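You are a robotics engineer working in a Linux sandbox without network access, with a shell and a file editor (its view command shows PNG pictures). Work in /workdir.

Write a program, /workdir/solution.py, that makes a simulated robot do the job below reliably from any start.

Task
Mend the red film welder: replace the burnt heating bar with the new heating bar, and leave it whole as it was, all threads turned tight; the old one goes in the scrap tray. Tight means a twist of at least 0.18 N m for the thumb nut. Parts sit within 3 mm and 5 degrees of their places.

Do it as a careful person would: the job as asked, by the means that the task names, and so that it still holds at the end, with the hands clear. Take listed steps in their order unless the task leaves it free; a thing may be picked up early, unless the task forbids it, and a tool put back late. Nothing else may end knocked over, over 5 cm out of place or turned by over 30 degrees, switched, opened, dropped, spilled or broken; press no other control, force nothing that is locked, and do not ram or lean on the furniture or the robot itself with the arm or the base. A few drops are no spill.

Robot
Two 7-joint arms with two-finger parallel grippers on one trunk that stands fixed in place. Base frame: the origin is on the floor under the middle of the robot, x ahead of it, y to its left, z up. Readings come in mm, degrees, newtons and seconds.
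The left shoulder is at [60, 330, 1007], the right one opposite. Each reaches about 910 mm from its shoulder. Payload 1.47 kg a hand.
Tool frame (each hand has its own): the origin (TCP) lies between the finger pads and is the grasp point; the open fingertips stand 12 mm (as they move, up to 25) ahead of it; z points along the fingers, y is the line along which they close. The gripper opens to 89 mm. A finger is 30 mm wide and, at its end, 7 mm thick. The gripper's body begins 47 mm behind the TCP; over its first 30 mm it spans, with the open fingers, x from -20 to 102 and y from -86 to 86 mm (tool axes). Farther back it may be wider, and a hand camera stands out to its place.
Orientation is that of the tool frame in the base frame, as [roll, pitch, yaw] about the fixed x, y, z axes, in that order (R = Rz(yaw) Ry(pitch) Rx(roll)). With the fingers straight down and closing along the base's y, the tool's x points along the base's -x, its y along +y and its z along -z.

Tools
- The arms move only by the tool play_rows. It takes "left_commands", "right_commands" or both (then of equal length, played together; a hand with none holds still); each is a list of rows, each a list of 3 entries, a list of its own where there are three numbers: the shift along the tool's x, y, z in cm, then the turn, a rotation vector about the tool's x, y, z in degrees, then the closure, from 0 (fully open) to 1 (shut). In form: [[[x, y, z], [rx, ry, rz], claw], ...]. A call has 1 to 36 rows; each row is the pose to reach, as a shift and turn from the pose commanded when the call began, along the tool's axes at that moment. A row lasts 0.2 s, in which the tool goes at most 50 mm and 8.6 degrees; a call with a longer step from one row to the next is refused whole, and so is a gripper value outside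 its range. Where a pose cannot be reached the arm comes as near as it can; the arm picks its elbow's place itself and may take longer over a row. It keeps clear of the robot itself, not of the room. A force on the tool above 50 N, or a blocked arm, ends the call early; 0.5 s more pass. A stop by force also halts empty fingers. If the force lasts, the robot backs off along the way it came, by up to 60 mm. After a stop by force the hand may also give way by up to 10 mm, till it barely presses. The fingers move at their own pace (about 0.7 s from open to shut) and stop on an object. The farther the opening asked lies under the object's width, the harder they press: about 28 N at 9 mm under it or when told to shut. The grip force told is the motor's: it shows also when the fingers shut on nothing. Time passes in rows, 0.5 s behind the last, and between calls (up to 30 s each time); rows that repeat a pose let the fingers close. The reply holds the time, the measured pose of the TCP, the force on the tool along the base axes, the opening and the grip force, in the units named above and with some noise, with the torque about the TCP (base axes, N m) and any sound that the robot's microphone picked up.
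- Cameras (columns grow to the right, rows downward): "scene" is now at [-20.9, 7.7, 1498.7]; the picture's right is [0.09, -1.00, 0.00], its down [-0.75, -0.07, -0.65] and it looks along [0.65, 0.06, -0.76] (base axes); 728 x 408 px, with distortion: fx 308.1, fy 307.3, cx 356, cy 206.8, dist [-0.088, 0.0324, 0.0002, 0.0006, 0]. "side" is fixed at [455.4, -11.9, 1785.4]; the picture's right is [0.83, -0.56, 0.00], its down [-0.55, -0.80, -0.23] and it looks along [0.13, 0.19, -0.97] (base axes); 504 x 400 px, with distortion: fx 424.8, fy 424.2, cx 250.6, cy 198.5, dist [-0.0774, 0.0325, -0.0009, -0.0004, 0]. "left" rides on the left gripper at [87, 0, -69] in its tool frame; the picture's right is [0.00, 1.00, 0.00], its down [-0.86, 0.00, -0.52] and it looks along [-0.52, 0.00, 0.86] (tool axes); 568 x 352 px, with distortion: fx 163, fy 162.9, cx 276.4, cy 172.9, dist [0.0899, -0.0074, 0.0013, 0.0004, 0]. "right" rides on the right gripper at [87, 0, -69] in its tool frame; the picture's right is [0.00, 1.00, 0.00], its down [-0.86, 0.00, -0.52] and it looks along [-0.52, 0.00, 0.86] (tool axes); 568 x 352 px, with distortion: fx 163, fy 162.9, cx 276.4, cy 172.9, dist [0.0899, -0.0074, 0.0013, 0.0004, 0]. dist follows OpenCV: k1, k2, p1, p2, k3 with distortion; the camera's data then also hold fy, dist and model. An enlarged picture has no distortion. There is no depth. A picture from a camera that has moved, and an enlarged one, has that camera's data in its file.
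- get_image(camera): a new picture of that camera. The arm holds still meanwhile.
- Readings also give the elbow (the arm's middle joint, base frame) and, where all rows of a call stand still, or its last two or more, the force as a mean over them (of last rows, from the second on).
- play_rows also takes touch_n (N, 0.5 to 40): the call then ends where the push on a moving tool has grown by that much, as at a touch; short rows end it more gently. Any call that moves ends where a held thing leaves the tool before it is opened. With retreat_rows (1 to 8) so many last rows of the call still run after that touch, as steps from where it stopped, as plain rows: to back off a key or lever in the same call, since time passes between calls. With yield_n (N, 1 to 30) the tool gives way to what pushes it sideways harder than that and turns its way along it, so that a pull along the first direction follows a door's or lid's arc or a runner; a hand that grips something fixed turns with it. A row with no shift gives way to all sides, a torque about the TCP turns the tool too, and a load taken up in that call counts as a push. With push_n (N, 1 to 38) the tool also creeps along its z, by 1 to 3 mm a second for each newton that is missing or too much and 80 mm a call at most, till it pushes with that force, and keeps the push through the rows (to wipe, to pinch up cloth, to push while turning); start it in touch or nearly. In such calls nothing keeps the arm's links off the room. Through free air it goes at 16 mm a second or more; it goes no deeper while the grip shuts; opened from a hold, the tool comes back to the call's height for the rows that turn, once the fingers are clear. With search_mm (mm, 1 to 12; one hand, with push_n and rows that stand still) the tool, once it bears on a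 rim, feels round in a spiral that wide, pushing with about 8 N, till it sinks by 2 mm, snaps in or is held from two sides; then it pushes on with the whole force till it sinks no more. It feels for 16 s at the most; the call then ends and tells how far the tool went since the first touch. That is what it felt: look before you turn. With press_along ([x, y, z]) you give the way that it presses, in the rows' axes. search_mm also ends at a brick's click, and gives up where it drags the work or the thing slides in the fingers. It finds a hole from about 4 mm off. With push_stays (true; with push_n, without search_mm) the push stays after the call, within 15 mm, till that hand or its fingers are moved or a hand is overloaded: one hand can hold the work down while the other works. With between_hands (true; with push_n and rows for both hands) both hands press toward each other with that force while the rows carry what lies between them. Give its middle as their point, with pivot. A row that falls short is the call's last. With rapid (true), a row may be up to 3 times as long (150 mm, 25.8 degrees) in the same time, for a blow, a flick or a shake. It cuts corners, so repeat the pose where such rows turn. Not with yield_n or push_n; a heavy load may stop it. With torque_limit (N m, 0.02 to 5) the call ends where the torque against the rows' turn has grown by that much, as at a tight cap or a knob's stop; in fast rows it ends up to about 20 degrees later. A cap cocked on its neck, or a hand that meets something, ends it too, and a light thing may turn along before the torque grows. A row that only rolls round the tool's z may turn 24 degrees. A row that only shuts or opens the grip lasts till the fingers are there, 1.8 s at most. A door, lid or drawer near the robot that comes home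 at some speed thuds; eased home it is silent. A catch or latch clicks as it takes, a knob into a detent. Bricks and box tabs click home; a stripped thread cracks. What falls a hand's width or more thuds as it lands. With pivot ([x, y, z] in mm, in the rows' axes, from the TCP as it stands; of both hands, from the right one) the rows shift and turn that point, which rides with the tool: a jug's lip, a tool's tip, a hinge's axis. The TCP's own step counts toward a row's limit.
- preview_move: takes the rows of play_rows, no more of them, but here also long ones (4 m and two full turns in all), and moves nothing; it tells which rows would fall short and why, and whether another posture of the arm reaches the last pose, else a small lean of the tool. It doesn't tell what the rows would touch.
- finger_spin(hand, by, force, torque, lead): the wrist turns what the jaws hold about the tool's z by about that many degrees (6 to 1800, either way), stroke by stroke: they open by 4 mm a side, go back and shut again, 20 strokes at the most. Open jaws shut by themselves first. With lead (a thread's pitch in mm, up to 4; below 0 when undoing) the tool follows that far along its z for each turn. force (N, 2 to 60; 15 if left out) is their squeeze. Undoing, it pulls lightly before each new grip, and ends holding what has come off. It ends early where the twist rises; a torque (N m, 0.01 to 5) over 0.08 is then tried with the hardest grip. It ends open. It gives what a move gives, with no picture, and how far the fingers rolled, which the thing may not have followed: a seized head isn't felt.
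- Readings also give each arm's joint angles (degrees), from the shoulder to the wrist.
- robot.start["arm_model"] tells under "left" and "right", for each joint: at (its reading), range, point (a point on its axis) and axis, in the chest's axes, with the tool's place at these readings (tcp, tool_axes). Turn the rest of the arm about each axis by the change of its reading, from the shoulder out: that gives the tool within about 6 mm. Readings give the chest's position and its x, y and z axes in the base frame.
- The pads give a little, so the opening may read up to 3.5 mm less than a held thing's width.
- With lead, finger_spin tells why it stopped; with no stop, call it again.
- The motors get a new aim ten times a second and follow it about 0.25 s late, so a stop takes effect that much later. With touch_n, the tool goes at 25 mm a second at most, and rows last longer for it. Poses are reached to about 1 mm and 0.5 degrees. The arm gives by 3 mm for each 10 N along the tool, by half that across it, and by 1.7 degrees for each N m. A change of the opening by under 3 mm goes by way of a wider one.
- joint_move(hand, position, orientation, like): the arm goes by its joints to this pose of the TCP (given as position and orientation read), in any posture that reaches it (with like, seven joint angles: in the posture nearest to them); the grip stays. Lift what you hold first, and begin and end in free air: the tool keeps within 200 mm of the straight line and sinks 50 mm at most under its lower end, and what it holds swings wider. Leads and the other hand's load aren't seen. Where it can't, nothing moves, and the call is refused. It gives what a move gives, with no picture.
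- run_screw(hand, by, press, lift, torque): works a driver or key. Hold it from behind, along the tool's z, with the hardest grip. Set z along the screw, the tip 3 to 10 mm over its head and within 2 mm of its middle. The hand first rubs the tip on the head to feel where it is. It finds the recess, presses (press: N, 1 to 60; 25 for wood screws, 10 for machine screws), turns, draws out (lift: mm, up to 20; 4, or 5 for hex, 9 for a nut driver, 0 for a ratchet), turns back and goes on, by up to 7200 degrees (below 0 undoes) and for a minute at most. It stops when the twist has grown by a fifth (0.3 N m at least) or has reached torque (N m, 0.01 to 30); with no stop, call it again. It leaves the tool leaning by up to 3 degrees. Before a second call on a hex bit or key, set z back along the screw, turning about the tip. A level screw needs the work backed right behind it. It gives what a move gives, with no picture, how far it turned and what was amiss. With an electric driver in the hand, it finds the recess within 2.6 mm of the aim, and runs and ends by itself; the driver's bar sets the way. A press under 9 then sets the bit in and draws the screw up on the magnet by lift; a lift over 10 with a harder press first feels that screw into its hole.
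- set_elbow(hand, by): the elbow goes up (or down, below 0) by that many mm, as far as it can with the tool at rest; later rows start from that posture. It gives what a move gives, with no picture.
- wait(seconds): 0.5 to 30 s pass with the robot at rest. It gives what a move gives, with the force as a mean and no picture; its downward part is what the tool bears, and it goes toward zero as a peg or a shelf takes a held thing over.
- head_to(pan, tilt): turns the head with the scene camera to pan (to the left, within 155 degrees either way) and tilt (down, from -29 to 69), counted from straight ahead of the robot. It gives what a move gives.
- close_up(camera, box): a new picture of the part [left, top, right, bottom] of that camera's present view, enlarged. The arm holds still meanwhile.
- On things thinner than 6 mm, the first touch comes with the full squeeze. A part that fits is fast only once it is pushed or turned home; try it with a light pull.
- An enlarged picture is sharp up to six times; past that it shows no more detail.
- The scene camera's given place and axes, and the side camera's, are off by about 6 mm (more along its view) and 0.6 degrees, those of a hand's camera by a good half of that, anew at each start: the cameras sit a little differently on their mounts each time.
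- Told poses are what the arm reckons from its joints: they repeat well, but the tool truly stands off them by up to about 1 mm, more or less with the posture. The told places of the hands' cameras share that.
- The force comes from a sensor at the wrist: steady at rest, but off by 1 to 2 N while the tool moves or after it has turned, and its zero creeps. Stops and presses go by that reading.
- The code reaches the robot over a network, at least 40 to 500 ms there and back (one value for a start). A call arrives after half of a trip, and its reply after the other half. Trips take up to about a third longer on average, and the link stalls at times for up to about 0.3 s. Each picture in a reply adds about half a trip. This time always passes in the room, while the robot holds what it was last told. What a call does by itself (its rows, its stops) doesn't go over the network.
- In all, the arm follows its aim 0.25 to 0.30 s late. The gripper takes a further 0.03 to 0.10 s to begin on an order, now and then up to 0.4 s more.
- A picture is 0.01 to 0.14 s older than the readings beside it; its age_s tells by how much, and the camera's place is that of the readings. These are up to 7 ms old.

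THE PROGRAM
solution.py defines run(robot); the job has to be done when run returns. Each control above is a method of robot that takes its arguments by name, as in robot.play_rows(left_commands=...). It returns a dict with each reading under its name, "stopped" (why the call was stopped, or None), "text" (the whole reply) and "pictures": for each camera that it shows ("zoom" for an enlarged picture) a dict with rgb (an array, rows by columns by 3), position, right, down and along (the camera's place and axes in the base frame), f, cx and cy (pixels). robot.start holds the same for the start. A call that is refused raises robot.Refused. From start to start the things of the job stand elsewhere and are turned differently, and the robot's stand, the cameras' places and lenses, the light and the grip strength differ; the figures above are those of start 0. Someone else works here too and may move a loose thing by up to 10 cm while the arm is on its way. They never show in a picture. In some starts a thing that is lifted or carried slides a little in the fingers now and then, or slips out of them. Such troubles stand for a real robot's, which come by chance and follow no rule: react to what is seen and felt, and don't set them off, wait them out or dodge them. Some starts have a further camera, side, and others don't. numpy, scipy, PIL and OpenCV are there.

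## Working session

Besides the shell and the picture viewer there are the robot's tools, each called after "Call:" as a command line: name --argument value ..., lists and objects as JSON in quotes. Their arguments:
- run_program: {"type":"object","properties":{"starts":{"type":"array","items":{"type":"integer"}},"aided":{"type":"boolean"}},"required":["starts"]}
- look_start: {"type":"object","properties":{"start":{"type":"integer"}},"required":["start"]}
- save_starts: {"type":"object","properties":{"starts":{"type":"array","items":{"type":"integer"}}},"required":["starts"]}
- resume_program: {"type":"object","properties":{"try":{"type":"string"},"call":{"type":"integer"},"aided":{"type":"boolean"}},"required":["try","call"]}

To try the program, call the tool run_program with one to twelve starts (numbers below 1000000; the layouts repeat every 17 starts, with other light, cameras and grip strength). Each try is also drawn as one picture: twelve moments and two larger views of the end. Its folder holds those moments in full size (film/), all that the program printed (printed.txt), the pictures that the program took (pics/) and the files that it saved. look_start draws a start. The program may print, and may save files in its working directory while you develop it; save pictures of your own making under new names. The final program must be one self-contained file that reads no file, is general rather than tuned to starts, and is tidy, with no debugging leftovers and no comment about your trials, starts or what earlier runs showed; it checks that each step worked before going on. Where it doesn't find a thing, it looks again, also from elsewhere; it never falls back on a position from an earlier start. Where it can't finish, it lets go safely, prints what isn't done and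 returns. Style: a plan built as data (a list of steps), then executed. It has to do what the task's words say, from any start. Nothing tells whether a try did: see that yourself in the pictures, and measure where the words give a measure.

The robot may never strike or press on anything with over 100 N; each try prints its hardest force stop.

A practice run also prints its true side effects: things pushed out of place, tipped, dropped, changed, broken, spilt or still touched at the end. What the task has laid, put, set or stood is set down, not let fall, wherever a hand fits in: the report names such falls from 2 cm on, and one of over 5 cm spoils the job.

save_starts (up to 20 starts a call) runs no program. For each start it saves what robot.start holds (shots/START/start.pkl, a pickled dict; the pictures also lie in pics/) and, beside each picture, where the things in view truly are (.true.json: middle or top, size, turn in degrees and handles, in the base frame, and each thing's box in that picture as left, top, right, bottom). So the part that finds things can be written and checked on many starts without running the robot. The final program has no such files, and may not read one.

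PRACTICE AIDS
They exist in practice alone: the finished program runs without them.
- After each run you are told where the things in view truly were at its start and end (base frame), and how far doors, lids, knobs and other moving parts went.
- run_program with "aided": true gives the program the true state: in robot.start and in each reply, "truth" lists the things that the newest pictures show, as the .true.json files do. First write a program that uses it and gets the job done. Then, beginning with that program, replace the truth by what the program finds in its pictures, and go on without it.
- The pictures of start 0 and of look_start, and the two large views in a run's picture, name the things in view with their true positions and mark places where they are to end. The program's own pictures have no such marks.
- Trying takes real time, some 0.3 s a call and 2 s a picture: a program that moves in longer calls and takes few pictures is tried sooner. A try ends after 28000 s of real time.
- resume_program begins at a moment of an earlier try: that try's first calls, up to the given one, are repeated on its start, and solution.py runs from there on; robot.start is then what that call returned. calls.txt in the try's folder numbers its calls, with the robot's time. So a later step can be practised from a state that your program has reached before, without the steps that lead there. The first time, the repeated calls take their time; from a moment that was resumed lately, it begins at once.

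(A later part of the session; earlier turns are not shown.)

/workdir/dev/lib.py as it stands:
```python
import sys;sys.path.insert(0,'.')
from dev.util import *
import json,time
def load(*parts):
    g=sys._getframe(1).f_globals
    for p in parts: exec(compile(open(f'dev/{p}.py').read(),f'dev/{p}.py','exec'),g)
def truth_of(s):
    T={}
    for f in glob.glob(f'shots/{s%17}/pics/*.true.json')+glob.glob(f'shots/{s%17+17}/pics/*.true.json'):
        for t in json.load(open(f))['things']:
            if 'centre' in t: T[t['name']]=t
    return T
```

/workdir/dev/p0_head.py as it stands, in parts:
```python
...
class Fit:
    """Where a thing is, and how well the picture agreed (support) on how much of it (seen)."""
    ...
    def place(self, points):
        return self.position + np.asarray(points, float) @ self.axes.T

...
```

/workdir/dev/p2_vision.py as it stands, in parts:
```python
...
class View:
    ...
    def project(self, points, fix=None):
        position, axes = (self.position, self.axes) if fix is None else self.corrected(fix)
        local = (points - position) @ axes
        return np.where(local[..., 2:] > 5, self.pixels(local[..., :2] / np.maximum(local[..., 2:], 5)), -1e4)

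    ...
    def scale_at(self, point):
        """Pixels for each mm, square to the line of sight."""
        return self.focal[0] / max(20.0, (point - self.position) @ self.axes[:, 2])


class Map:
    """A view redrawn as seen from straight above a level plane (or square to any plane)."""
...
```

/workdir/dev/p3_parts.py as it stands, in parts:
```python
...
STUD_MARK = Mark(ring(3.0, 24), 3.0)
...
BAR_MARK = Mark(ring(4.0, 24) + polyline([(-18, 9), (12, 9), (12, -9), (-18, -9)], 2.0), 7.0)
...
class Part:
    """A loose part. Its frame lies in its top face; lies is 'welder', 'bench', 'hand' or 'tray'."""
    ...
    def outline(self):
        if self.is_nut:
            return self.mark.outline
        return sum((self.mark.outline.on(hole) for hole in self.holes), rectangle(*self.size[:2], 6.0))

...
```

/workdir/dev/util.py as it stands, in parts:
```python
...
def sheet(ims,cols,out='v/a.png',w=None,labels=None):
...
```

```bash
cd /workdir; cut -c1-220 runs/013_start0/trace.txt | head -120
```

```text
    0.0           truth red film welder [615.0, 63.0, 785.0] -90.0 0
    0.0           truth new heating bar [691.0, -177.0, 754.0] -90.0 0
    0.0           truth bar cover [615.0, 33.0, 796.0] -90.0 0
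    0.0           truth thumb nut [615.0, 128.0, 807.0] -90.0 0
    0.0           truth thumb nut [616.0, -62.0, 807.0] -90.0 0
    0.0           truth burnt heating bar [615.0, 33.0, 788.0] -90.0 0
    0.0           truth film welder arm [615.0, 250.0, 962.0] None None
    0.0           truth scrap tray [556.0, 368.0, 752.0] -90.0 0
    0.0           truth welder repair board [661.0, 108.0, 740.0] -90.0 0
    0.0 > survey []
    0.0   > draw_back []
    3.9     c3 l n9  [300.0, 480.9, 1059.7] [179.8, -0.3, -90.1] g88.8/0 F [-2.0, -1.0, -0.5] T [0.17, -0.32, 0.01]  
    7.3     c4 r n9  [300.6, -479.5, 1059.1] [179.9, 0.0, 89.9] g88.8/0 F [-2.7, 0.0, -0.8] T [0.05, -0.39, -0.04]  
    7.3   > scene_view []
    7.3     #0 find_welder [., [ 675.97   73.84 1498.7 ], 650] -> Fit([634.5   45.31   0.  ] y-88.9 t0.0 s0.81/1.00) cpu 1.3
    7.3   < scene_view  -> [., Fit([634.5   45.31   0.  ] y-88.9 t0.0 s0.81/1.00)] cpu 1.4
    7.3   #1 find_board [., [634.5   45.31   0.  ]] -> Fit([669.47 122.48   0.  ] y90.8 t0.0 s0.95/1.00) 
    7.3   #2 find_welder [., [634.5   45.31   0.  ], 60, -88.86] -> Fit([630.59  43.5    0.  ] y-88.9 t0.0 s0.82/1.00) 
    7.3   #3 find_board [., [634.5   45.31   0.  ]] -> Fit([668.44 121.27   0.  ] y90.7 t0.0 s0.95/1.00) 
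    7.3   #4 find_tray [., [668.44 121.27   0.  ], 450] -> Fit([565.62 379.26   0.  ] y90.3 t0.0 s0.85/1.00) 
    7.3   > search_scene [., new heating bar, 750.00]
    7.3     #5 search_part [., new heating bar, [668.44 121.27   0.  ], 440, 758.00] -> [Fit([ 705.64 -154.12  758.39] y90.8 t0.0 s0.84/0.84), Fit([ 706.19 -179.13  758.16] y90.8 t0.0 s0.81/1.00), Fit([ 705.57 -140.7   7
    7.3     #6 search_part [., new heating bar, [ 705.64 -154.12  758.39], 70, 758.00] -> [Fit([ 705.84 -148.47  757.96] y90.8 t0.0 s0.77/0.84), Fit([ 706.48 -179.7   757.72] y90.8 t0.0 s0.73/1.00), Fit([ 705.34 -132.7  
    7.3     #7 search_part [., new heating bar, [ 706.19 -179.13  758.16], 70, 758.00] -> [Fit([ 705.85 -163.73  758.13] y90.8 t0.0 s0.87/0.90), Fit([ 705.85 -163.73  758.13] y90.8 t0.0 s0.87/0.90), Fit([ 705.82 -148.57 
    7.3   < search_scene  -> Fit([ 705.85 -163.73  758.13] y90.8 t0.0 s0.87/0.90) cpu 8.8
    7.3   #8 find_rails [., Fit([ 705.85 -163.73  758.13] y90.8 t0.0 s0.87/0.90)] -> Fit([ 619.56 -159.95    0.  ] y-177.2 t0.0 s0.59/0.00) 
    7.3 > prepare []
    7.3   < plan_strokes [outer thumb nut, [left, right]] -> [left, 0, -169, 101] 
    7.3   > calibrate [left, outer thumb nut]
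    7.3     > refind_welder [left]
    7.3       > look_from_above [left, [631.39   3.5  784.  ], 170]
   25.4         c10 l n10  [583.7, 30.3, 954.9] [179.9, -0.1, -29.9] g88.8/0 F [-2.4, -1.2, -0.3] T [0.19, -0.4, 0.02]  
   25.4       < look_from_above  -> . 
   25.4       #9 find_welder [., [630.59  43.5    0.  ], 150, -88.86] -> Fit([617.15  39.     0.  ] y-89.6 t0.0 s0.80/0.75) 
   28.8     c12 l n8  [616.0, 134.5, 868.5] [179.8, 0.0, -129.6] g70.0/0 F [-1.5, -0.5, 0.1] T [0.08, -0.24, 0.01]  
   28.8           truth film welder leaflet [990.0, 191.0, 863.0] -84.0 0
   28.8     #10 find [., ., Fit([616.45 134.   814.  ] y-89.6 t0.0 s0.00/0.00), 20] -> Fit([616.42 125.18 815.13] y-89.7 t0.0 s0.92/1.00) 
   28.8       camera [ 0.06  0.07  0.   -0.    0.   -0.  ] Fit([617.53  30.82   0.  ] y-89.6 t0.0 s0.00/0.00) [0.]
   31.6     c14 l n5  [658.2, 178.5, 889.4] [179.9, 0.0, -80.3] g70.0/0 F [-2.3, -0.6, -0.4] T [0.11, -0.36, 0.02]  
   31.6     #11 find [., ., Fit([616.94 125.82 814.  ] y-89.6 t0.0 s0.00/0.00), 20] -> Fit([618.63 127.91 815.55] y-89.9 t0.0 s0.95/1.00) 
   31.6       camera [ 2.33  0.25 -0.98 -0.    0.12 -0.04] Fit([616.18  32.67   0.  ] y-89.4 t0.0 s0.00/0.00) [0.01 0.01]
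   34.4     c16 l n5  [607.8, 108.5, 868.8] [180.0, 0.1, -19.9] g70.0/0 F [-2.6, -1.3, -0.8] T [0.22, -0.41, 0.03]  
   34.4     #12 find [., ., Fit([615.18 127.67 814.  ] y-89.4 t0.0 s0.00/0.00), 20] -> Fit([617.48 128.86 817.67] y-90.1 t0.0 s0.99/1.00) 
   34.4       camera [ 3.54  0.71  1.9  -0.04  0.15  0.04] Fit([615.57  33.91   0.  ] y-89.3 t0.0 s0.00/0.00) [0.   0.01 0.01]
   36.8     c18 l n3  [533.8, 82.9, 934.5] [180.0, 0.0, -20.0] g70.0/0 F [-2.9, -1.1, -0.3] T [0.2, -0.44, 0.02]  
   36.8     #13 find [., ., Fit([614.39 128.9  814.  ] y-89.3 t0.0 s0.00/0.00), 20] -> Fit([614.18 128.45 815.29] y-89.4 t0.0 s0.92/1.00) 
   36.8       camera [3.72 0.9  1.87 0.04 0.09 0.07] Fit([615.55  33.92   0.  ] y-89.3 t0.0 s0.00/0.00) [0.02 0.03 0.03 0.03]
   39.4     c20 l n5  [580.2, 61.2, 879.4] [-180.0, -0.2, 40.2] g70.0/0 F [-2.2, -1.1, -0.4] T [0.19, -0.36, 0.02]  
   39.4     #14 find [., ., Fit([614.36 128.91 814.  ] y-89.3 t0.0 s0.00/0.00), 20] -> Fit([614.86 128.43 814.46] y-87.9 t0.0 s0.93/1.00) 
   39.4     #15 find [., ., Fit([616.73 -61.07 814.  ] y-89.3 t0.0 s0.00/0.00), 8] -> Fit([614.45 -62.26 812.48] y-89.8 t0.0 s0.94/0.90) 
   39.4       camera [2.67 1.08 1.51 0.1  0.43 0.1 ] Fit([614.72  33.86   0.  ] y-89.8 t0.0 s0.00/0.00) [0.1  0.19 0.22 0.09 0.15 0.06]
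   42.8     c23 l n3  [634.7, 108.9, 869.1] [-179.8, 0.1, 70.1] g70.0/0 F [-2.3, -1.0, -0.5] T [0.17, -0.36, 0.02]  
   42.8     #16 find [., ., Fit([614.45 128.85 814.  ] y-89.8 t0.0 s0.00/0.00), 8] -> Fit([614.66 129.09 814.87] y-59.9 t0.0 s0.97/1.00) 
   42.8     #17 find [., ., Fit([615.   -61.14 814.  ] y-89.8 t0.0 s0.00/0.00), 8] -> Fit([615.11 -60.42 814.86] y-60.2 t0.0 s0.97/1.00) 
   42.8       camera [2.35 1.36 1.62 0.23 0.56 0.1 ] Fit([614.78  33.78   0.  ] y-89.8 t0.0 s0.00/0.00) [0.08 0.17 0.24 0.07 0.11 0.13 0.08 0.03]
   42.8     > correct_survey [Fit([614.78  33.78   0.  ] y-89.8 t0.0 s0.00/0.00)]
   42.8   < plan_fetch [new heating bar, [left, right], [left, right], [[Fit([614.78  33.78 792.  ] y-89.8 t0.0 s0.00/0.00), 0.00], [Fit([614.78  33.78 792.  ] y90.2 t0.0 s0.00/0.00), 150.00]]] -> Carry(19 right hold Fit
   42.8   < plan_fetch [burnt heating bar, [left, right], [left, right], options] -> Carry(39 left hold Fit([ 0.   0.  17.8] y0.0 t0.0 s0.00/0.00) to Fit([549.81 369.55 752.  ] y90.3 t0.0 s0.00/0.00) ) cpu 2.8
   42.8 > take_off_nut [outer thumb nut]
   42.8   > unscrew [outer thumb nut]
   42.8     > grip_on_stud [outer thumb nut, 1]
   42.8       < plan_strokes [outer thumb nut, [left, right]] -> [left, 0, -170, 100] 
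   42.8       > locate_welder [left, [outer thumb nut], [ 615.15  -61.22  866.8  -155.18    0.      0.  ], 60.00]
   53.7         c26 l n16  [615.5, -61.3, 866.6] [179.9, -0.1, -155.0] g60.1/0 F [-0.8, -0.2, 0.3] T [0.03, -0.12, 0.01]  
   53.7         #18 find [., ., Fit([615.15 -61.22 814.  ] y-89.8 t0.0 s0.00/0.00), 5] -> Fit([615.12 -60.95 814.2 ] y-60.1 t0.0 s0.95/1.00) 
   53.7       sightings [Fit([614.88  34.1    0.  ] y-89.8 t0.0 s0.00/0.00), 0.00]
   53.7       > take [left, outer thumb nut, [ 615.25  -60.9   826.8  -165.07    0.      0.  ], 42.00]
   55.6         c28 l n2  [615.0, -61.1, 867.9] [179.9, 0.0, -165.0] g41.9/0 F [-0.6, 0.2, 0.2] T [-0.03, -0.09, 0.0]  
   58.1         c29 l n8 {'touch_n': 6.0} [615.5, -61.1, 828.8] [179.8, -0.1, -164.9] g41.9/0 F [0.3, -0.1, 0.5] T [0.01, 0.04, 0.01]  
   59.4         c30 l n2  [615.0, -60.6, 826.7] [-179.6, -0.1, -165.4] g41.9/0 F [0.4, -0.1, 0.1] T [0.02, 0.06, 0.0]  
   60.6         c31 l n2  [615.0, -60.5, 826.7] [179.8, -0.1, -164.9] g41.9/0 F [0.3, 0.0, 0.0] T [0.0, 0.05, 0.0]  
   61.9         c32 l n2  [614.8, -61.4, 826.7] [179.9, 0.4, -164.9] g41.9/0 F [0.2, 0.0, 0.1] T [0.0, 0.04, 0.0]  
   63.2         c33 l n2  [615.8, -60.6, 826.5] [-179.7, -0.1, -165.5] g41.9/0 F [0.1, -0.3, 0.1] T [0.05, 0.02, 0.0]  
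   64.7         c34 l n2  [615.7, -61.2, 826.7] [-179.5, -0.1, -165.5] g27.1/28 F [0.89, -1.5, 0.19] T [-0.06, 0.06, -0.01]  
   64.7           truth thumb nut [615.0, -62.0, 807.0] -90.0 0
   64.7     < grip_on_stud  -> [left, [-0.   0.  12.8], 0, -170.18, 99.82] 
   68.3     c35 l n14  [614.9, -62.5, 827.2] [180.0, 0.4, 74.9] g26.7/28 F [-4.7, -2.6, -0.4] T [0.16, -0.29, -0.01]  
   68.3           truth thumb nut [615.0, -62.0, 808.0] 150.0 0
   72.7     c36 l n14  [615.9, -61.1, 828.0] [-179.9, -0.1, -165.2] g27.1/28 F [0.4, -0.48, 0.34] T [-0.03, -0.01, -0.02]  
   76.4     c37 l n14  [615.0, -62.1, 828.5] [-179.9, 0.3, 75.0] g26.7/28 F [-3.2, -2.5, -0.4] T [0.15, -0.23, -0.01]  
   76.4           truth thumb nut [615.0, -62.0, 808.0] 30.0 0
   80.9     c38 l n14  [615.6, -61.3, 827.8] [-179.7, 0.0, -165.4] g26.7/28 F [0.91, -1.16, 0.19] T [-0.04, 0.09, -0.02]  
   80.9           truth film welder arm [615.0, 251.0, 962.0] None None
   84.6     c39 l n14  [614.8, -62.0, 828.2] [-180.0, 0.2, 75.1] g26.7/28 F [-3.8, -2.8, -0.5] T [0.13, -0.32, 0.0]  
   84.6           truth thumb nut [615.0, -62.0, 809.0] -90.0 0
   89.0     c40 l n14  [615.9, -61.1, 829.1] [-179.7, 0.0, -165.3] g27.1/28 F [0.98, -0.62, 0.24] T [-0.06, 0.04, -0.03]  
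   92.7     c41 l n14  [614.7, -62.2, 829.4] [179.9, 0.4, 75.1] g27.1/28 F [-3.0, -3.3, -0.3] T [0.09, -0.26, -0.02]  
   92.7           truth thumb nut [615.0, -62.0, 810.0] 150.0 0
   97.2     c42 l n14  [615.5, -61.1, 829.9] [-179.7, 0.0, -165.5] g27.1/28 F [0.63, -0.73, 0.23] T [-0.01, 0.03, -0.02]  
  100.9     c43 l n14  [614.7, -62.0, 830.5] [-180.0, 0.3, 74.8] g27.1/28 F [-4.3, -2.0, -0.4] T [0.16, -0.21, -0.01]  
  100.9           truth thumb nut [615.0, -62.0, 810.0] 31.0 0
  105.2     c44 l n14  [615.6, -61.2, 830.5] [-179.8, 0.0, -165.4] g27.1/28 F [0.8, -0.93, 0.44] T [-0.03, 0.05, -0.02]  
  105.2           truth thumb nut [615.0, -62.0, 810.0] 30.0 0
  108.9     c45 l n14  [614.7, -62.1, 831.2] [-179.9, 0.4, 74.9] g27.1/28 F [-3.6, -2.4, -0.5] T [0.17, -0.22, -0.01]  
  108.9           truth thumb nut [615.0, -62.0, 811.0] -90.0 0
  113.5     c46 l n14  [615.4, -61.0, 830.6] [-179.8, 0.0, -165.5] g27.1/28 F [0.65, -0.99, 0.36] T [-0.07, 0.03, -0.02]  
  117.2     c47 l n14  [614.9, -61.7, 831.2] [-179.9, 0.4, 74.8] g27.1/28 F [-3.8, -2.1, 0.0] T [0.14, -0.3, 0.0]  
  117.2           truth thumb nut [615.0, -62.0, 812.0] 150.0 0
  121.6     c48 l n14  [615.4, -61.2, 831.9] [-179.8, -0.1, -165.4] g27.1/28 F [0.24, -0.74, 0.25] T [-0.06, 0.01, -0.02]  
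  125.3     c49 l n14  [614.7, -61.8, 832.5] [179.9, 0.3, 74.9] g27.1/28 F [-3.8, -2.7, -0.4] T [0.18, -0.23, 0.0]  
  125.3           truth thumb nut [615.0, -62.0, 812.0] 30.0 0
  129.8     c50 l n14  [616.7, -60.8, 833.3] [-179.9, -0.1, -165.3] g27.1/28 F [0.51, -0.1, 0.63] T [-0.02, 0.0, -0.02]  
  133.5     c51 l n14  [614.4, -63.1, 833.7] [-179.8, 0.4, 75.0] g27.1/28 F [-3.4, -3.0, 1.1] T [-0.05, -0.24, -0.01]  
  133.5           truth thumb nut [615.0, -62.0, 813.0] -90.0 0
  138.0     c52 l n14  [615.5, -60.8, 833.4] [-179.7, 0.0, -165.5] g27.1/28 F [0.39, -0.35, 0.27] T [0.01, 0.03, -0.01]  
  141.7     c53 l n14  [615.0, -61.8, 833.6] [-179.9, 0.5, 75.1] g27.1/28 F [-4.5, -2.4, -0.3] T [0.07, -0.18, 0.02]  
  141.7           truth thumb nut [616.0, -62.0, 813.0] 151.0 1
  141.7     > holds_fast [left]
  143.3       c54 l n4  [615.0, -61.6, 835.2] [-179.9, 0.5, 75.1] g27.1/28 F [-3.9, -2.87, -0.79] T [0.09, -0.18, 0.02]  
  143.3           truth thumb nut [616.0, -62.0, 815.0] 151.0 1
  143.3     < holds_fast  -> False 
  143.3     > lift [left, outer thumb nut, Fit([-0.   0.  12.8] y15.0 t0.0 s0.00/0.00)]
  145.9       c55 l n8  [616.0, -60.3, 868.1] [-180.0, 0.3, 74.8] g27.1/28 F [-1.5, -1.0, -0.7] T [0.16, -0.24, 0.02]  
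  145.9           truth thumb nut [617.0, -60.0, 848.0] 150.0 1
  147.0       c56 l n1  [615.6, -60.3, 875.4] [-180.0, 0.3, 74.7] g27.1/28 F [-1.7, -0.5, -0.9] T [0.1, -0.27, 0.02]  
  147.0           truth thumb nut [616.0, -60.0, 855.0] 150.0 1
  147.0   > lay_aside [outer thumb nut]
  147.0     > fetch [outer thumb nut, .]
  147.0     < fetch  -> left 
  147.0     > set_down [left, ., bench]
```

```bash
cd /workdir; grep -n "" runs/013_start13/trace.txt | cut -c1-220 | sed -n '88,135p'; head -20 runs/013_start9/trace.txt | cut -c1-260
```

```text
88:  111.5     c42 l n14  [723.9, 92.4, 829.9] [180.0, 0.0, -141.1] g27.1/28 F [-0.17, 0.17, 0.12] T [0.04, 0.0, -0.02]  
89:  115.2     c43 l n14  [723.6, 91.8, 830.6] [179.8, 0.4, 99.1] g26.9/28 F [2.1, -1.8, -0.3] T [-0.07, 0.08, -0.01]  
90:  115.2           truth thumb nut [723.0, 91.0, 810.0] 24.0 0
91:  119.5     c44 l n14  [723.5, 92.3, 830.5] [-179.6, 0.2, -141.0] g27.1/27 F [0.41, -0.46, 0.08] T [0.01, 0.01, -0.01]  
92:  119.5           truth red film welder [736.0, 215.0, 785.0] -96.0 0
93:  123.2     c45 l n14  [723.5, 91.7, 831.5] [179.8, 0.1, 98.9] g27.1/28 F [2.5, -2.1, -0.5] T [-0.05, 0.19, -0.02]  
94:  123.2           truth thumb nut [723.0, 91.0, 811.0] -96.0 0
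95:  127.6     c46 l n14  [723.9, 92.6, 831.0] [-179.6, 0.0, -141.1] g27.1/28 F [-0.46, -0.09, -0.16] T [0.04, -0.04, -0.01]  
96:  131.3     c47 l n14  [723.7, 91.6, 831.6] [179.8, 0.1, 99.1] g27.1/28 F [1.7, -1.9, -0.3] T [-0.04, 0.05, -0.01]  
97:  131.3           truth red film welder [737.0, 215.0, 785.0] -96.0 0
98:  131.3           truth thumb nut [723.0, 91.0, 812.0] 144.0 0
99:  135.7     c48 l n14  [723.6, 92.1, 832.0] [-179.7, -0.2, -141.0] g27.1/28 F [0.33, -0.46, -0.21] T [0.02, 0.0, -0.02]  
100:  135.7           truth red film welder [736.0, 215.0, 785.0] -96.0 0
101:  139.3     c49 l n14  [723.3, 91.8, 832.8] [179.8, 0.1, 98.7] g26.9/28 F [0.2, 0.5, -0.4] T [-0.06, 0.03, 0.0]  
102:  139.3           truth thumb nut [723.0, 91.0, 812.0] 24.0 0
103:  143.8     c50 l n14  [723.5, 92.1, 832.7] [-179.6, 0.1, -140.9] g26.9/28 F [0.11, -0.18, 0.21] T [0.03, 0.02, 0.0]  
104:  147.4     c51 l n14  [723.4, 91.8, 833.4] [179.8, 0.1, 99.0] g26.9/28 F [2.1, -1.8, -0.2] T [-0.04, 0.08, -0.02]  
105:  147.4           truth thumb nut [723.0, 91.0, 813.0] -96.0 0
106:  151.9     c52 l n14  [723.8, 92.4, 834.2] [-179.8, -0.2, -141.2] g26.9/28 F [-0.11, 0.03, 0.4] T [0.05, 0.04, -0.02]  
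107:  155.5     c53 l n14  [723.7, 92.0, 834.4] [179.9, 0.4, 99.1] g26.9/28 F [0.0, -0.3, 0.0] T [-0.06, 0.06, 0.01]  
108:  155.5           truth thumb nut [723.0, 91.0, 813.0] 144.0 1
109:  155.5     > holds_fast [left]
110:  157.1       c54 l n4  [723.5, 92.0, 835.2] [179.9, 0.4, 99.0] g26.9/28 F [0.03, 0.19, -0.74] T [-0.06, 0.03, 0.0]  
111:  157.1           truth thumb nut [723.0, 91.0, 814.0] 144.0 1
112:  158.2       c55 l n1  [723.5, 92.0, 834.2] [179.9, 0.4, 99.0] g26.9/28 F [0.0, 0.4, 0.0] T [-0.07, 0.03, 0.0]  
113:  158.2           truth thumb nut [723.0, 91.0, 813.0] 144.0 1
114:  158.2     < holds_fast  -> True 
115:  162.6     c56 l n14  [723.6, 92.0, 833.2] [-179.7, 0.0, -141.0] g26.9/28 F [-0.05, -0.19, 0.3] T [0.01, 0.0, 0.0]  
116:  162.6           truth thumb nut [723.0, 91.0, 813.0] 144.0 0
117:  166.2     c57 l n14  [723.3, 92.5, 833.9] [179.7, 0.1, 99.1] g26.9/28 F [0.3, 0.3, -0.3] T [-0.05, 0.05, 0.0]  
118:  166.2           truth thumb nut [723.0, 91.0, 813.0] 24.0 0
119:  166.2     > holds_fast [left]
120:  167.9       c58 l n4  [723.3, 92.4, 835.0] [179.6, 0.1, 99.0] g26.9/28 F [0.36, 0.39, -0.32] T [-0.05, 0.08, 0.0]  
121:  167.9           truth thumb nut [723.0, 91.0, 815.0] 24.0 0
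122:  167.9     < holds_fast  -> False 
123:  167.9     > lift [left, outer thumb nut, Fit([-0.   0.  12.8] y15.0 t0.0 s0.00/0.00)]
124:  170.2       c59 l n8  [723.2, 93.0, 859.6] [179.7, 0.1, 99.0] g0.0/21 F [0.2, 0.6, -0.1] T [-0.09, 0.05, 0.01] STOP stopped in row 8 (left hand): the held thing left the tool; the comman 
125:  170.2           truth thumb nut [723.0, 91.0, 813.0] 24.0 0
126:  170.2     ! lift the outer thumb nut slipped out of the fingers
127:  170.2   ! unscrew the outer thumb nut slipped out of the fingers
128:  170.2 ! take_off_nut the outer thumb nut slipped out of the fingers
129:  170.2 > recover []
130:  172.0   c60 l n2  [723.3, 92.7, 859.8] [179.7, 0.1, 99.0] g36.7/0 F [0.2, 0.62, -0.26] T [-0.07, 0.04, 0.0]  
131:  173.0   c61 l n1  [723.0, 92.7, 866.4] [179.6, 0.1, 99.0] g36.7/0 F [0.2, 0.4, -0.4] T [-0.06, 0.03, 0.0]  
132:  173.0 > take_off_nut [outer thumb nut]
133:  173.0   > lay_aside [outer thumb nut]
134:  173.0     > fetch [outer thumb nut, .]
135:  173.0       > refind_part [left, outer thumb nut]
    0.0           truth red film welder [467.0, -360.0, 785.0] -136.0 0
    0.0           truth new heating bar [409.0, -613.0, 754.0] -133.0 0
    0.0           truth bar cover [445.0, -381.0, 796.0] -136.0 0
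    0.0           truth thumb nut [514.0, -315.0, 807.0] -136.0 0
    0.0           truth thumb nut [377.0, -446.0, 807.0] -136.0 0
    0.0           truth burnt heating bar [445.0, -381.0, 788.0] -136.0 0
    0.0           truth film welder arm [603.0, -230.0, 962.0] None None
    0.0           truth welder repair board [579.0, -383.0, 740.0] -133.0 0
    0.0 > survey []
    0.0   > draw_back []
    3.7     c3 l n12  [299.1, 479.3, 1059.7] [-179.8, -0.3, -90.0] g88.7/0 F [2.2, -2.4, 1.9] T [0.48, 0.38, -0.02]  
    8.2     c4 r n19  [299.6, -480.0, 1060.2] [179.8, -0.1, 90.1] g88.7/0 F [-0.8, -1.1, 0.9] T [0.13, -0.11, -0.03]  
    8.2   > scene_view []
    8.2     #0 find_welder [., [ 306.04 -666.21 1498.4 ], 650] -> Fit([ 446.9  -391.79    0.  ] y-137.1 t0.0 s0.72/1.00) cpu 1.3
    8.2   < scene_view  -> [., Fit([ 446.9  -391.79    0.  ] y-137.1 t0.0 s0.72/1.00)] cpu 1.3
    8.2   #1 find_board [., [ 446.9  -391.79    0.  ]] -> Fit([ 574.97 -394.96    0.  ] y47.2 t0.0 s0.69/1.00) 
    8.2   #2 find_welder [., [ 446.9  -391.79    0.  ], 60, -137.14] -> Fit([ 442.13 -391.23    0.  ] y-136.7 t0.0 s0.77/1.00) 
    8.2   #3 find_board [., [ 446.9  -391.79    0.  ]] -> Fit([ 571.81 -393.54    0.  ] y47.0 t0.0 s0.70/1.00) 
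    8.2   #4 find_tray [., [ 571.81 -393.54    0.  ], 450] -> Fit([ 707.48 -387.19    0.  ] y48.1 t0.0 s0.68/1.00) 
    8.2   > search_scene [., new heating bar, 750.00]
```

```bash
cd /workdir; grep -n "lay_aside \[bar cover" -A22 runs/013_start0/trace.txt | cut -c1-200 | head -40; sed -n 20,26p runs/013_start9/trace.txt | cut -c1-420
cat >> dev/lib.py <<'E'
def unpack(d):
    import builtins
    g=sys._getframe(1).f_globals
    p=dict(d['p']);p['rgb']=cv2.imdecode(d['png'],1);v=g['View'](p);v.free=cv2.imdecode(d['free'],0);v.position=d['position'];v.axes=d['axes'];v.dbg=d['hand'];return v
def logof(run): return pickle.load(open(f'runs/{run}/log.pkl','rb'))
def drawn(v,outline=None,fits=(),crop=None,scale=1,mask=True):
    im=v.rgb.copy()
    if mask: im[v.free==0]=im[v.free==0]*0.6+np.array([0,0,60])
    im=cv2.resize(im,None,fx=scale,fy=scale,interpolation=cv2.INTER_CUBIC)
    for f,c in zip(fits,[(0,255,0),(255,0,255),(0,255,255),(255,255,0)]*3):
        for p in (v.project(f.place(outline.points))+0.5)*scale-0.5:
            if abs(p).max()<5000: cv2.circle(im,(int(round(p[0])),int(round(p[1]))),1,c,-1)
    if crop:
        c=((v.project(fits[0].position)+0.5)*scale).astype(int);r=int(crop*v.scale_at(fits[0].position)*scale)
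        im=np.pad(im,((2*r,2*r),(2*r,2*r),(0,0)))[max(0,c[1]+r):c[1]+3*r,max(0,c[0]+r):c[0]+3*r]
    return im
E
```

```text
295:  286.4 > lay_aside [bar cover]
296-  286.4   > fetch [bar cover, .]
297-  286.4     < plan_fetch [bar cover, [left, right], [left, right], options] -> Carry(41 left hold Fit([ 0.   0.  17.8] y0.0 t0.0 s0.00/0.00) to Fit([708.72 412.31 748.  ] y-59.3 t0.0 s0.00/0.00) )
298-  286.4     > pick [left, bar cover, Fit([ 0.   0.  17.8] y0.0 t0.0 s0.00/0.00)]
299-  286.4       > locate_welder [left, [thumb nut at the hinge, outer thumb nut], [614.85  34.23 857.8  -89.78   0.    -0.  ], 60.00]
300-  291.2         c108 l n8  [615.1, 34.1, 858.1] [-179.8, 0.0, -89.8] g60.4/0 F [-1.4, -0.5, -0.3] T [0.1, -0.22, 0.01]  
301-  291.2         #22 find [., ., Fit([614.49 129.23 811.  ] y-89.8 t0.0 s0.00/0.00), 5] -> Fit([617.83 126.4  811.04] y-89.8 t0.0 s0.59/1.00) 
302-  291.2         #23 find [., ., Fit([615.22 -60.77 811.  ] y-89.8 t0.0 s0.00/0.00), 5] -> Fit([614.86 -59.94 812.66] y-89.8 t0.0 s0.62/1.00) 
303-  293.7         c111 l n2  [615.0, 34.2, 858.2] [-179.7, 0.0, -89.9] g60.4/0 F [-1.65, -0.31, -0.18] T [0.07, -0.25, 0.01]  
304-  293.7         #24 find [., ., Fit([614.49 129.23 811.  ] y-89.8 t0.0 s0.00/0.00), 14] -> Fit([614.36 115.92 810.2 ] y-89.8 t0.0 s0.66/1.00) 
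305-  293.7         #25 find [., ., Fit([615.22 -60.77 811.  ] y-89.8 t0.0 s0.00/0.00), 14] -> Fit([614.24 -58.99 813.14] y-89.8 t0.0 s0.67/1.00) 
306-  293.7       sightings [Fit([614.29  32.76  -0.  ] y-90.0 t0.0 s0.00/0.00), 7.92]
307-  293.7         > refind_welder [left]
308-  293.7           > look_from_above [left, [615.01  -5.77 784.  ], 170]
309-  296.9             c114 l n5  [567.9, 22.6, 954.1] [180.0, -0.3, -31.2] g88.8/0 F [-2.1, -0.6, -0.3] T [0.13, -0.33, 0.02]  
310-  296.9           < look_from_above  -> . 
311-  296.9           #26 find_welder [., [614.85  34.23   0.  ], 150, -89.78] -> Fit([613.64  35.42   0.  ] y-89.5 t0.0 s0.78/0.75) 
312-  299.8         c116 l n5  [613.3, 35.8, 857.8] [179.8, 0.3, -90.0] g60.1/0 F [-1.7, -0.4, -0.3] T [0.09, -0.26, 0.01]  
313-  299.8         #27 find [., ., Fit([612.88 130.42 811.  ] y-89.5 t0.0 s0.00/0.00), 14] -> Fit([617.76 126.39 811.14] y-89.5 t0.0 s0.60/1.00) 
314-  299.8         #28 find [., ., Fit([614.4  -59.58 811.  ] y-89.5 t0.0 s0.00/0.00), 14] -> Fit([614.74 -60.23 810.04] y-89.5 t0.0 s0.74/1.00) 
315-  299.8         > refind_welder [left]
316-  299.8           > look_from_above [left, [613.96  -4.58 784.  ], 170]
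317-  303.0             c119 l n5  [566.3, 23.9, 954.2] [179.9, 0.0, -31.4] g88.8/0 F [-2.3, -0.6, -0.3] T [0.13, -0.36, 0.01]  
--
325:  303.0 > lay_aside [bar cover]
326-  303.0   > fetch [bar cover, .]
327-  303.0     < plan_fetch [bar cover, [left, right], [left, right], options] -> Carry(41 left hold Fit([ 0.   0.  17.8] y0.0 t0.0 s0.00/0.00) to Fit([708.72 412.31 748.  ] y-59.3 t0.0 s0.00/0.00) )
328-  303.0     > pick [left, bar cover, Fit([ 0.   0.  17.8] y0.0 t0.0 s0.00/0.00)]
329-  303.0       > locate_welder [left, [thumb nut at the hinge, outer thumb nut], [613.43  36.03 857.8  -89.67   0.     0.  ], 60.00]
330-  307.5         c121 l n5  [613.3, 36.5, 857.1] [-179.9, 0.2, -89.9] g60.1/0 F [-1.4, -0.5, -0.1] T [0.11, -0.22, 0.01]  
331-  307.5         #30 find [., ., Fit([612.89 131.03 811.  ] y-89.7 t0.0 s0.00/0.00), 5] -> Fit([610.66 126.39 811.3 ] y-89.7 t0.0 s0.53/1.00) 
332-  307.5         #31 find [., ., Fit([613.97 -58.96 811.  ] y-89.7 t0.0 s0.00/0.00), 5] -> Fit([614.56 -59.64 808.5 ] y-89.7 t0.0 s0.77/1.00) 
333-  310.0         c124 l n2  [613.2, 36.3, 857.6] [-179.9, 0.2, -89.9] g60.1/0 F [-1.44, -0.74, -0.11] T [0.13, -0.22, 0.01]  
334-  310.0         #32 find [., ., Fit([612.89 131.03 811.  ] y-89.7 t0.0 s0.00/0.00), 14] -> Fit([615.09 126.05 810.58] y-89.7 t0.0 s0.62/1.00) 
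335-  310.0         #33 find [., ., Fit([613.97 -58.96 811.  ] y-89.7 t0.0 s0.00/0.00), 14] -> Fit([614.56 -59.64 809.7 ] y-89.7 t0.0 s0.81/1.00) 
336-  310.0       sightings [Fit([614.8   34.55  -0.  ] y-90.2 t0.0 s0.00/0.00), 2.51]
337-  310.0         > refind_welder [left]
338-  310.0           > look_from_above [left, [613.65  -3.96 784.  ], 170]
339-  313.2             c127 l n5  [566.4, 24.4, 954.2] [-179.8, -0.1, -31.2] g88.8/0 F [-2.8, -1.1, -0.6] T [0.21, -0.44, 0.03]  
340-  313.2           < look_from_above  -> . 
    8.2   > search_scene [., new heating bar, 750.00]
    8.2     #5 search_part [., new heating bar, [ 571.81 -393.54    0.  ], 440, 758.00] -> [Fit([ 380.97 -647.65  758.17] y47.2 t0.0 s0.51/1.00), Fit([ 395.31 -617.2   757.84] y39.7 t0.0 s0.41/1.00), Fit([ 398.33 -599.72  757.73] y48.2 t0.0 s0.40/1.00), Fit([ 391.26 -606.84  757.86] y48.3 t0.0 s0.35/1.00), Fit([ 405.16 -592.23  758.03] y48.2 t0.0 s0.35/1.00)] cpu 5.7
    8.2     #6 search_part [., new heating bar, [ 380.97 -647.65  758.17], 70, 758.00] -> [Fit([ 400.22 -597.64  757.84] y48.0 t0.0 s0.40/1.00), Fit([ 392.88 -606.04  757.5 ] y48.0 t0.0 s0.38/1.00), Fit([ 400.98 -624.74  758.74] y46.9 t0.0 s0.38/1.00), Fit([ 401.07 -624.85  758.6 ] y47.0 t0.0 s0.37/1.00), Fit([ 374.59 -627.26  758.19] y47.0 t0.0 s0.31/1.00)] cpu 1.7
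    8.2     #7 search_part [., new heating bar, [ 395.31 -617.2   757.84], 70, 758.00] -> [Fit([ 401.03 -624.65  758.72] y47.0 t0.0 s0.41/1.00), Fit([ 401.02 -624.59  758.77] y47.0 t0.0 s0.41/1.00), Fit([ 400.96 -596.61  757.87] y48.0 t0.0 s0.37/1.00), Fit([ 392.72 -606.95  756.91] y47.9 t0.0 s0.35/1.00), Fit([ 385.03 -615.77  758.01] y47.2 t0.0 s0.33/1.00)] cpu 1.7
    8.2   ! search_scene the new heating bar is nowhere to be seen
    8.2 ! survey the new heating bar is nowhere to be seen
    8.2 > recover []
```

```bash
cd /workdir; cat > /tmp/a.py <<'E'
from dev.lib import *
load('p0_head','p1_hand','p2_vision','p3_parts')
L=logof('013_start0');ims=[]
for k in (22,23,27,28):
    v=unpack(L[k][2][1]);ims.append(drawn(v,STUD_MARK.outline,[Fit(*L[k][3][1:3])]))
    print(v.scale_at(L[k][3][1]))
ims.append(drawn(unpack(L[26][2][0])))
L=logof('013_start9')
ims.append(drawn(unpack(L[6][2][0]),Part('',(214,18,8),BAR_MARK,0,0).outline,[Fit(*L[6][3][0][1:3])]))
sheet(ims,2)
E
PYTHONPATH=. python3 /tmp/a.py
```

```text
Traceback (most recent call last):
  File "/tmp/a.py", line 1, in <module>
    from dev.lib import *
  File "/workdir/dev/lib.py", line 2, in <module>
    from dev.util import *
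  File "/workdir/dev/util.py", line 1, in <module>
    import pickle,numpy as np,cv2,glob,sys
ModuleNotFoundError: No module named 'cv2'
```

```bash
cd /workdir; echo $PYTHONPATH; cat > py <<'E'
#!/bin/sh
cd /workdir; exec python3 - "$@"
E
chmod +x py; ./py < /tmp/a.py
```

```text
5.292009890266003
10.908154311072563
5.259614217070077
7.2230169528183445
```

View /workdir/v/a.png

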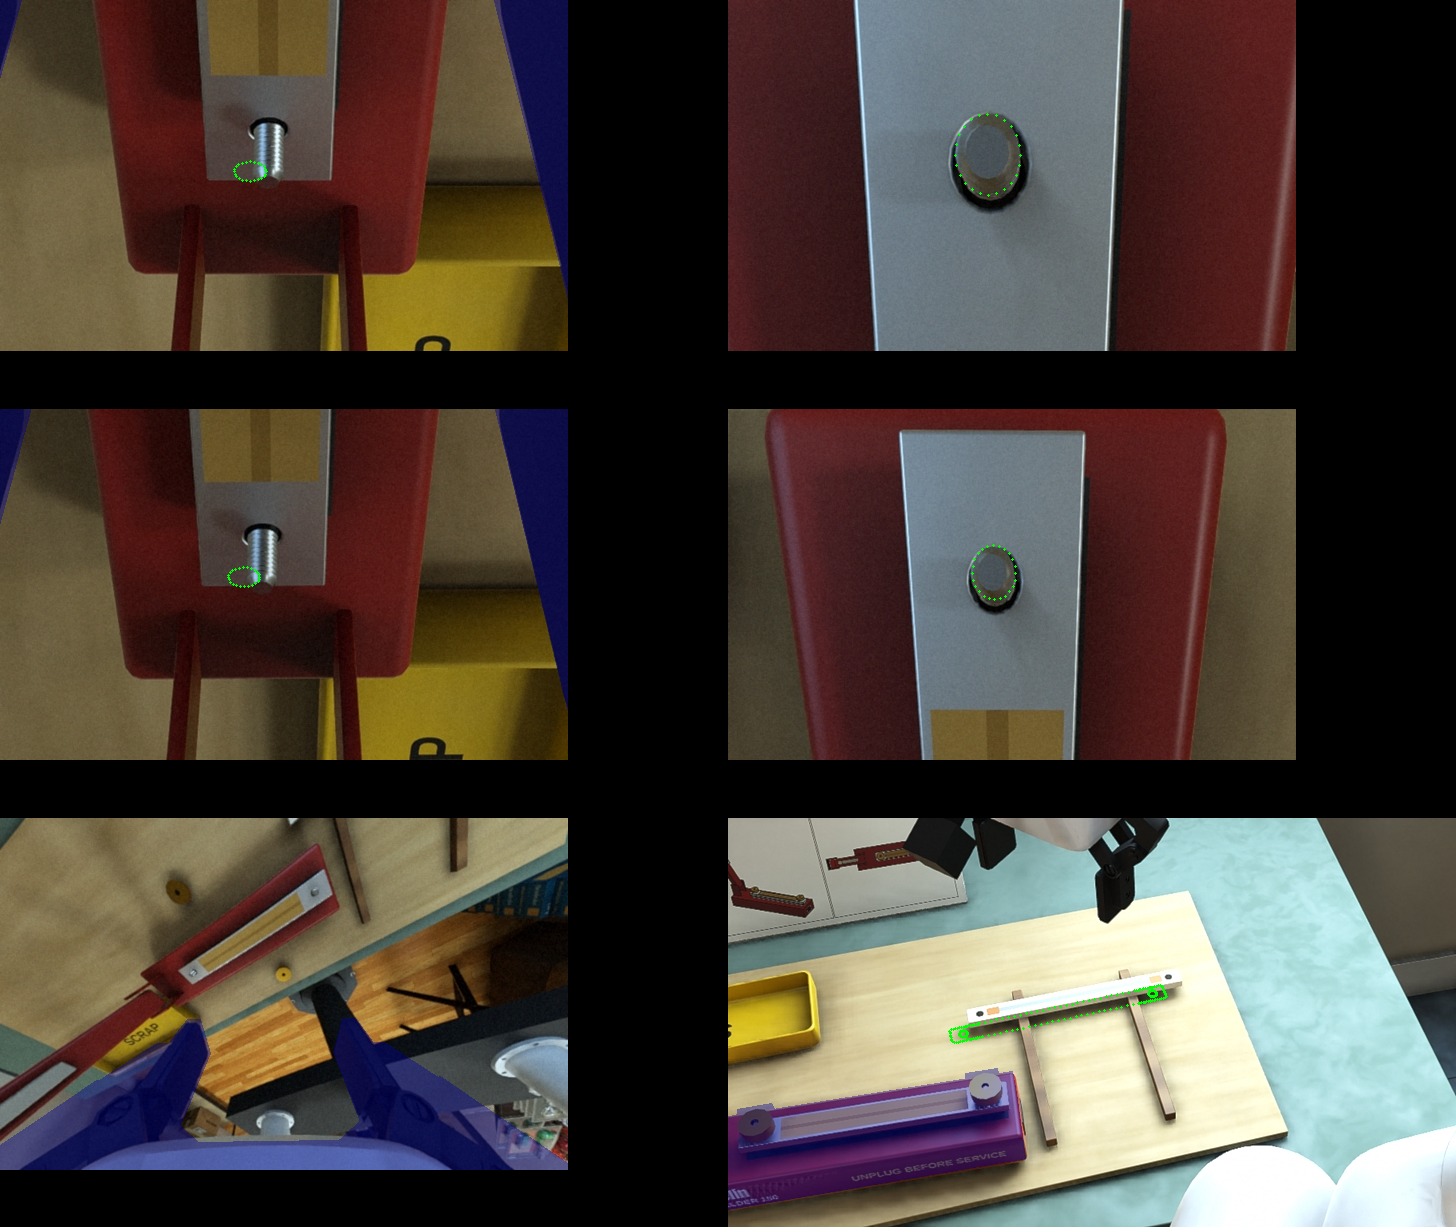

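```bash
cd /workdir; cat dev/t_bar.py; ls runs; ./py <<'E'
from dev.lib import *
load('p0_head','p1_hand','p2_vision','p3_parts')
L=logof('013_start0');ims=[]
for k,p in ((22,[614.6,129.2,811]),(23,[615.0,-60.5,811])):
    v=unpack(L[k][2][1])
    for z in (811,800):
        m=Map(v,np.array(p[:2]+[z]),18,0.08);im=np.clip(m.rgb*1.5,0,255).astype(np.uint8)[::-1].copy()
        for i in range(0,451,25): cv2.line(im,(i,0),(i,8 if i!=225 else 25),(0,255,0));cv2.line(im,(0,i),(8 if i!=225 else 25,i),(0,255,0))
        ims.append(im)
sheet(ims,4)
E
```

```text
from dev.lib import *
load('p0_head','p1_hand','p2_vision','p3_parts')
bar=Part('new',(214,18,8),BAR_MARK,(0,0,1),None)
cases=[]
for f in sorted(glob.glob('runs/008*/log.pkl')):
    log=pickle.load(open(f,'rb'));cases.append((f[5:16],View(log[0][1]),View(log[1][1]),{t['name']:t for t in log[0][2] if 'centre' in t}))
for s in range(0,34,3):
    d=pickle.load(open(f'shots/{s}/start.pkl','rb'));v=View(d['pictures']['scene']);cases.append((str(s),v,v,truth_of(s)))
def blueness(view,chart):
    blue=chart.tones[...,2];return ramp(blue-np.median(blue[chart.valid]),0.15,0.4)
for n,v,z,T in cases:
    aim=v.position+v.axes[:,2]*(740-v.position[2])/v.axes[2,2]
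    w0=find_welder(v,aim,700);w=find_welder(z,w0.position,60,w0.yaw);b=find_board(z,w.position);t=find_tray(z,b.position,400)
    for box in [x.on(w) for x in (WELDER_BASE,WELDER_ARM,WELDER_STACK,ARM_PAD)]+[TRAY.on(t)]: z.hide(box.corners(1.05))
    z.keep(BOARD.on(b).corners(0.98)+UP*8);nb=T['new heating bar'];t0=time.time()
    r=search_part(z,bar,b.position,420,758)
    print(n,'%.1f'%(time.time()-t0),*['| %.2f %.2f %s %.0f'%(f.support,f.seen,(f.position-nb['centre'])[:2].round(),wrap(f.yaw-nb['yaw'],180)) for f in r[:3]])
002_start2
003_start0
004_start0
005_start0
006_start0
007_start0
008_start0
008_start10
008_start11
008_start2
008_start4
008_start9
009_start0
010_start17
010_start34
010_start51
010_start68
012_start0
012_start6
013_start0
013_start13
013_start9
```

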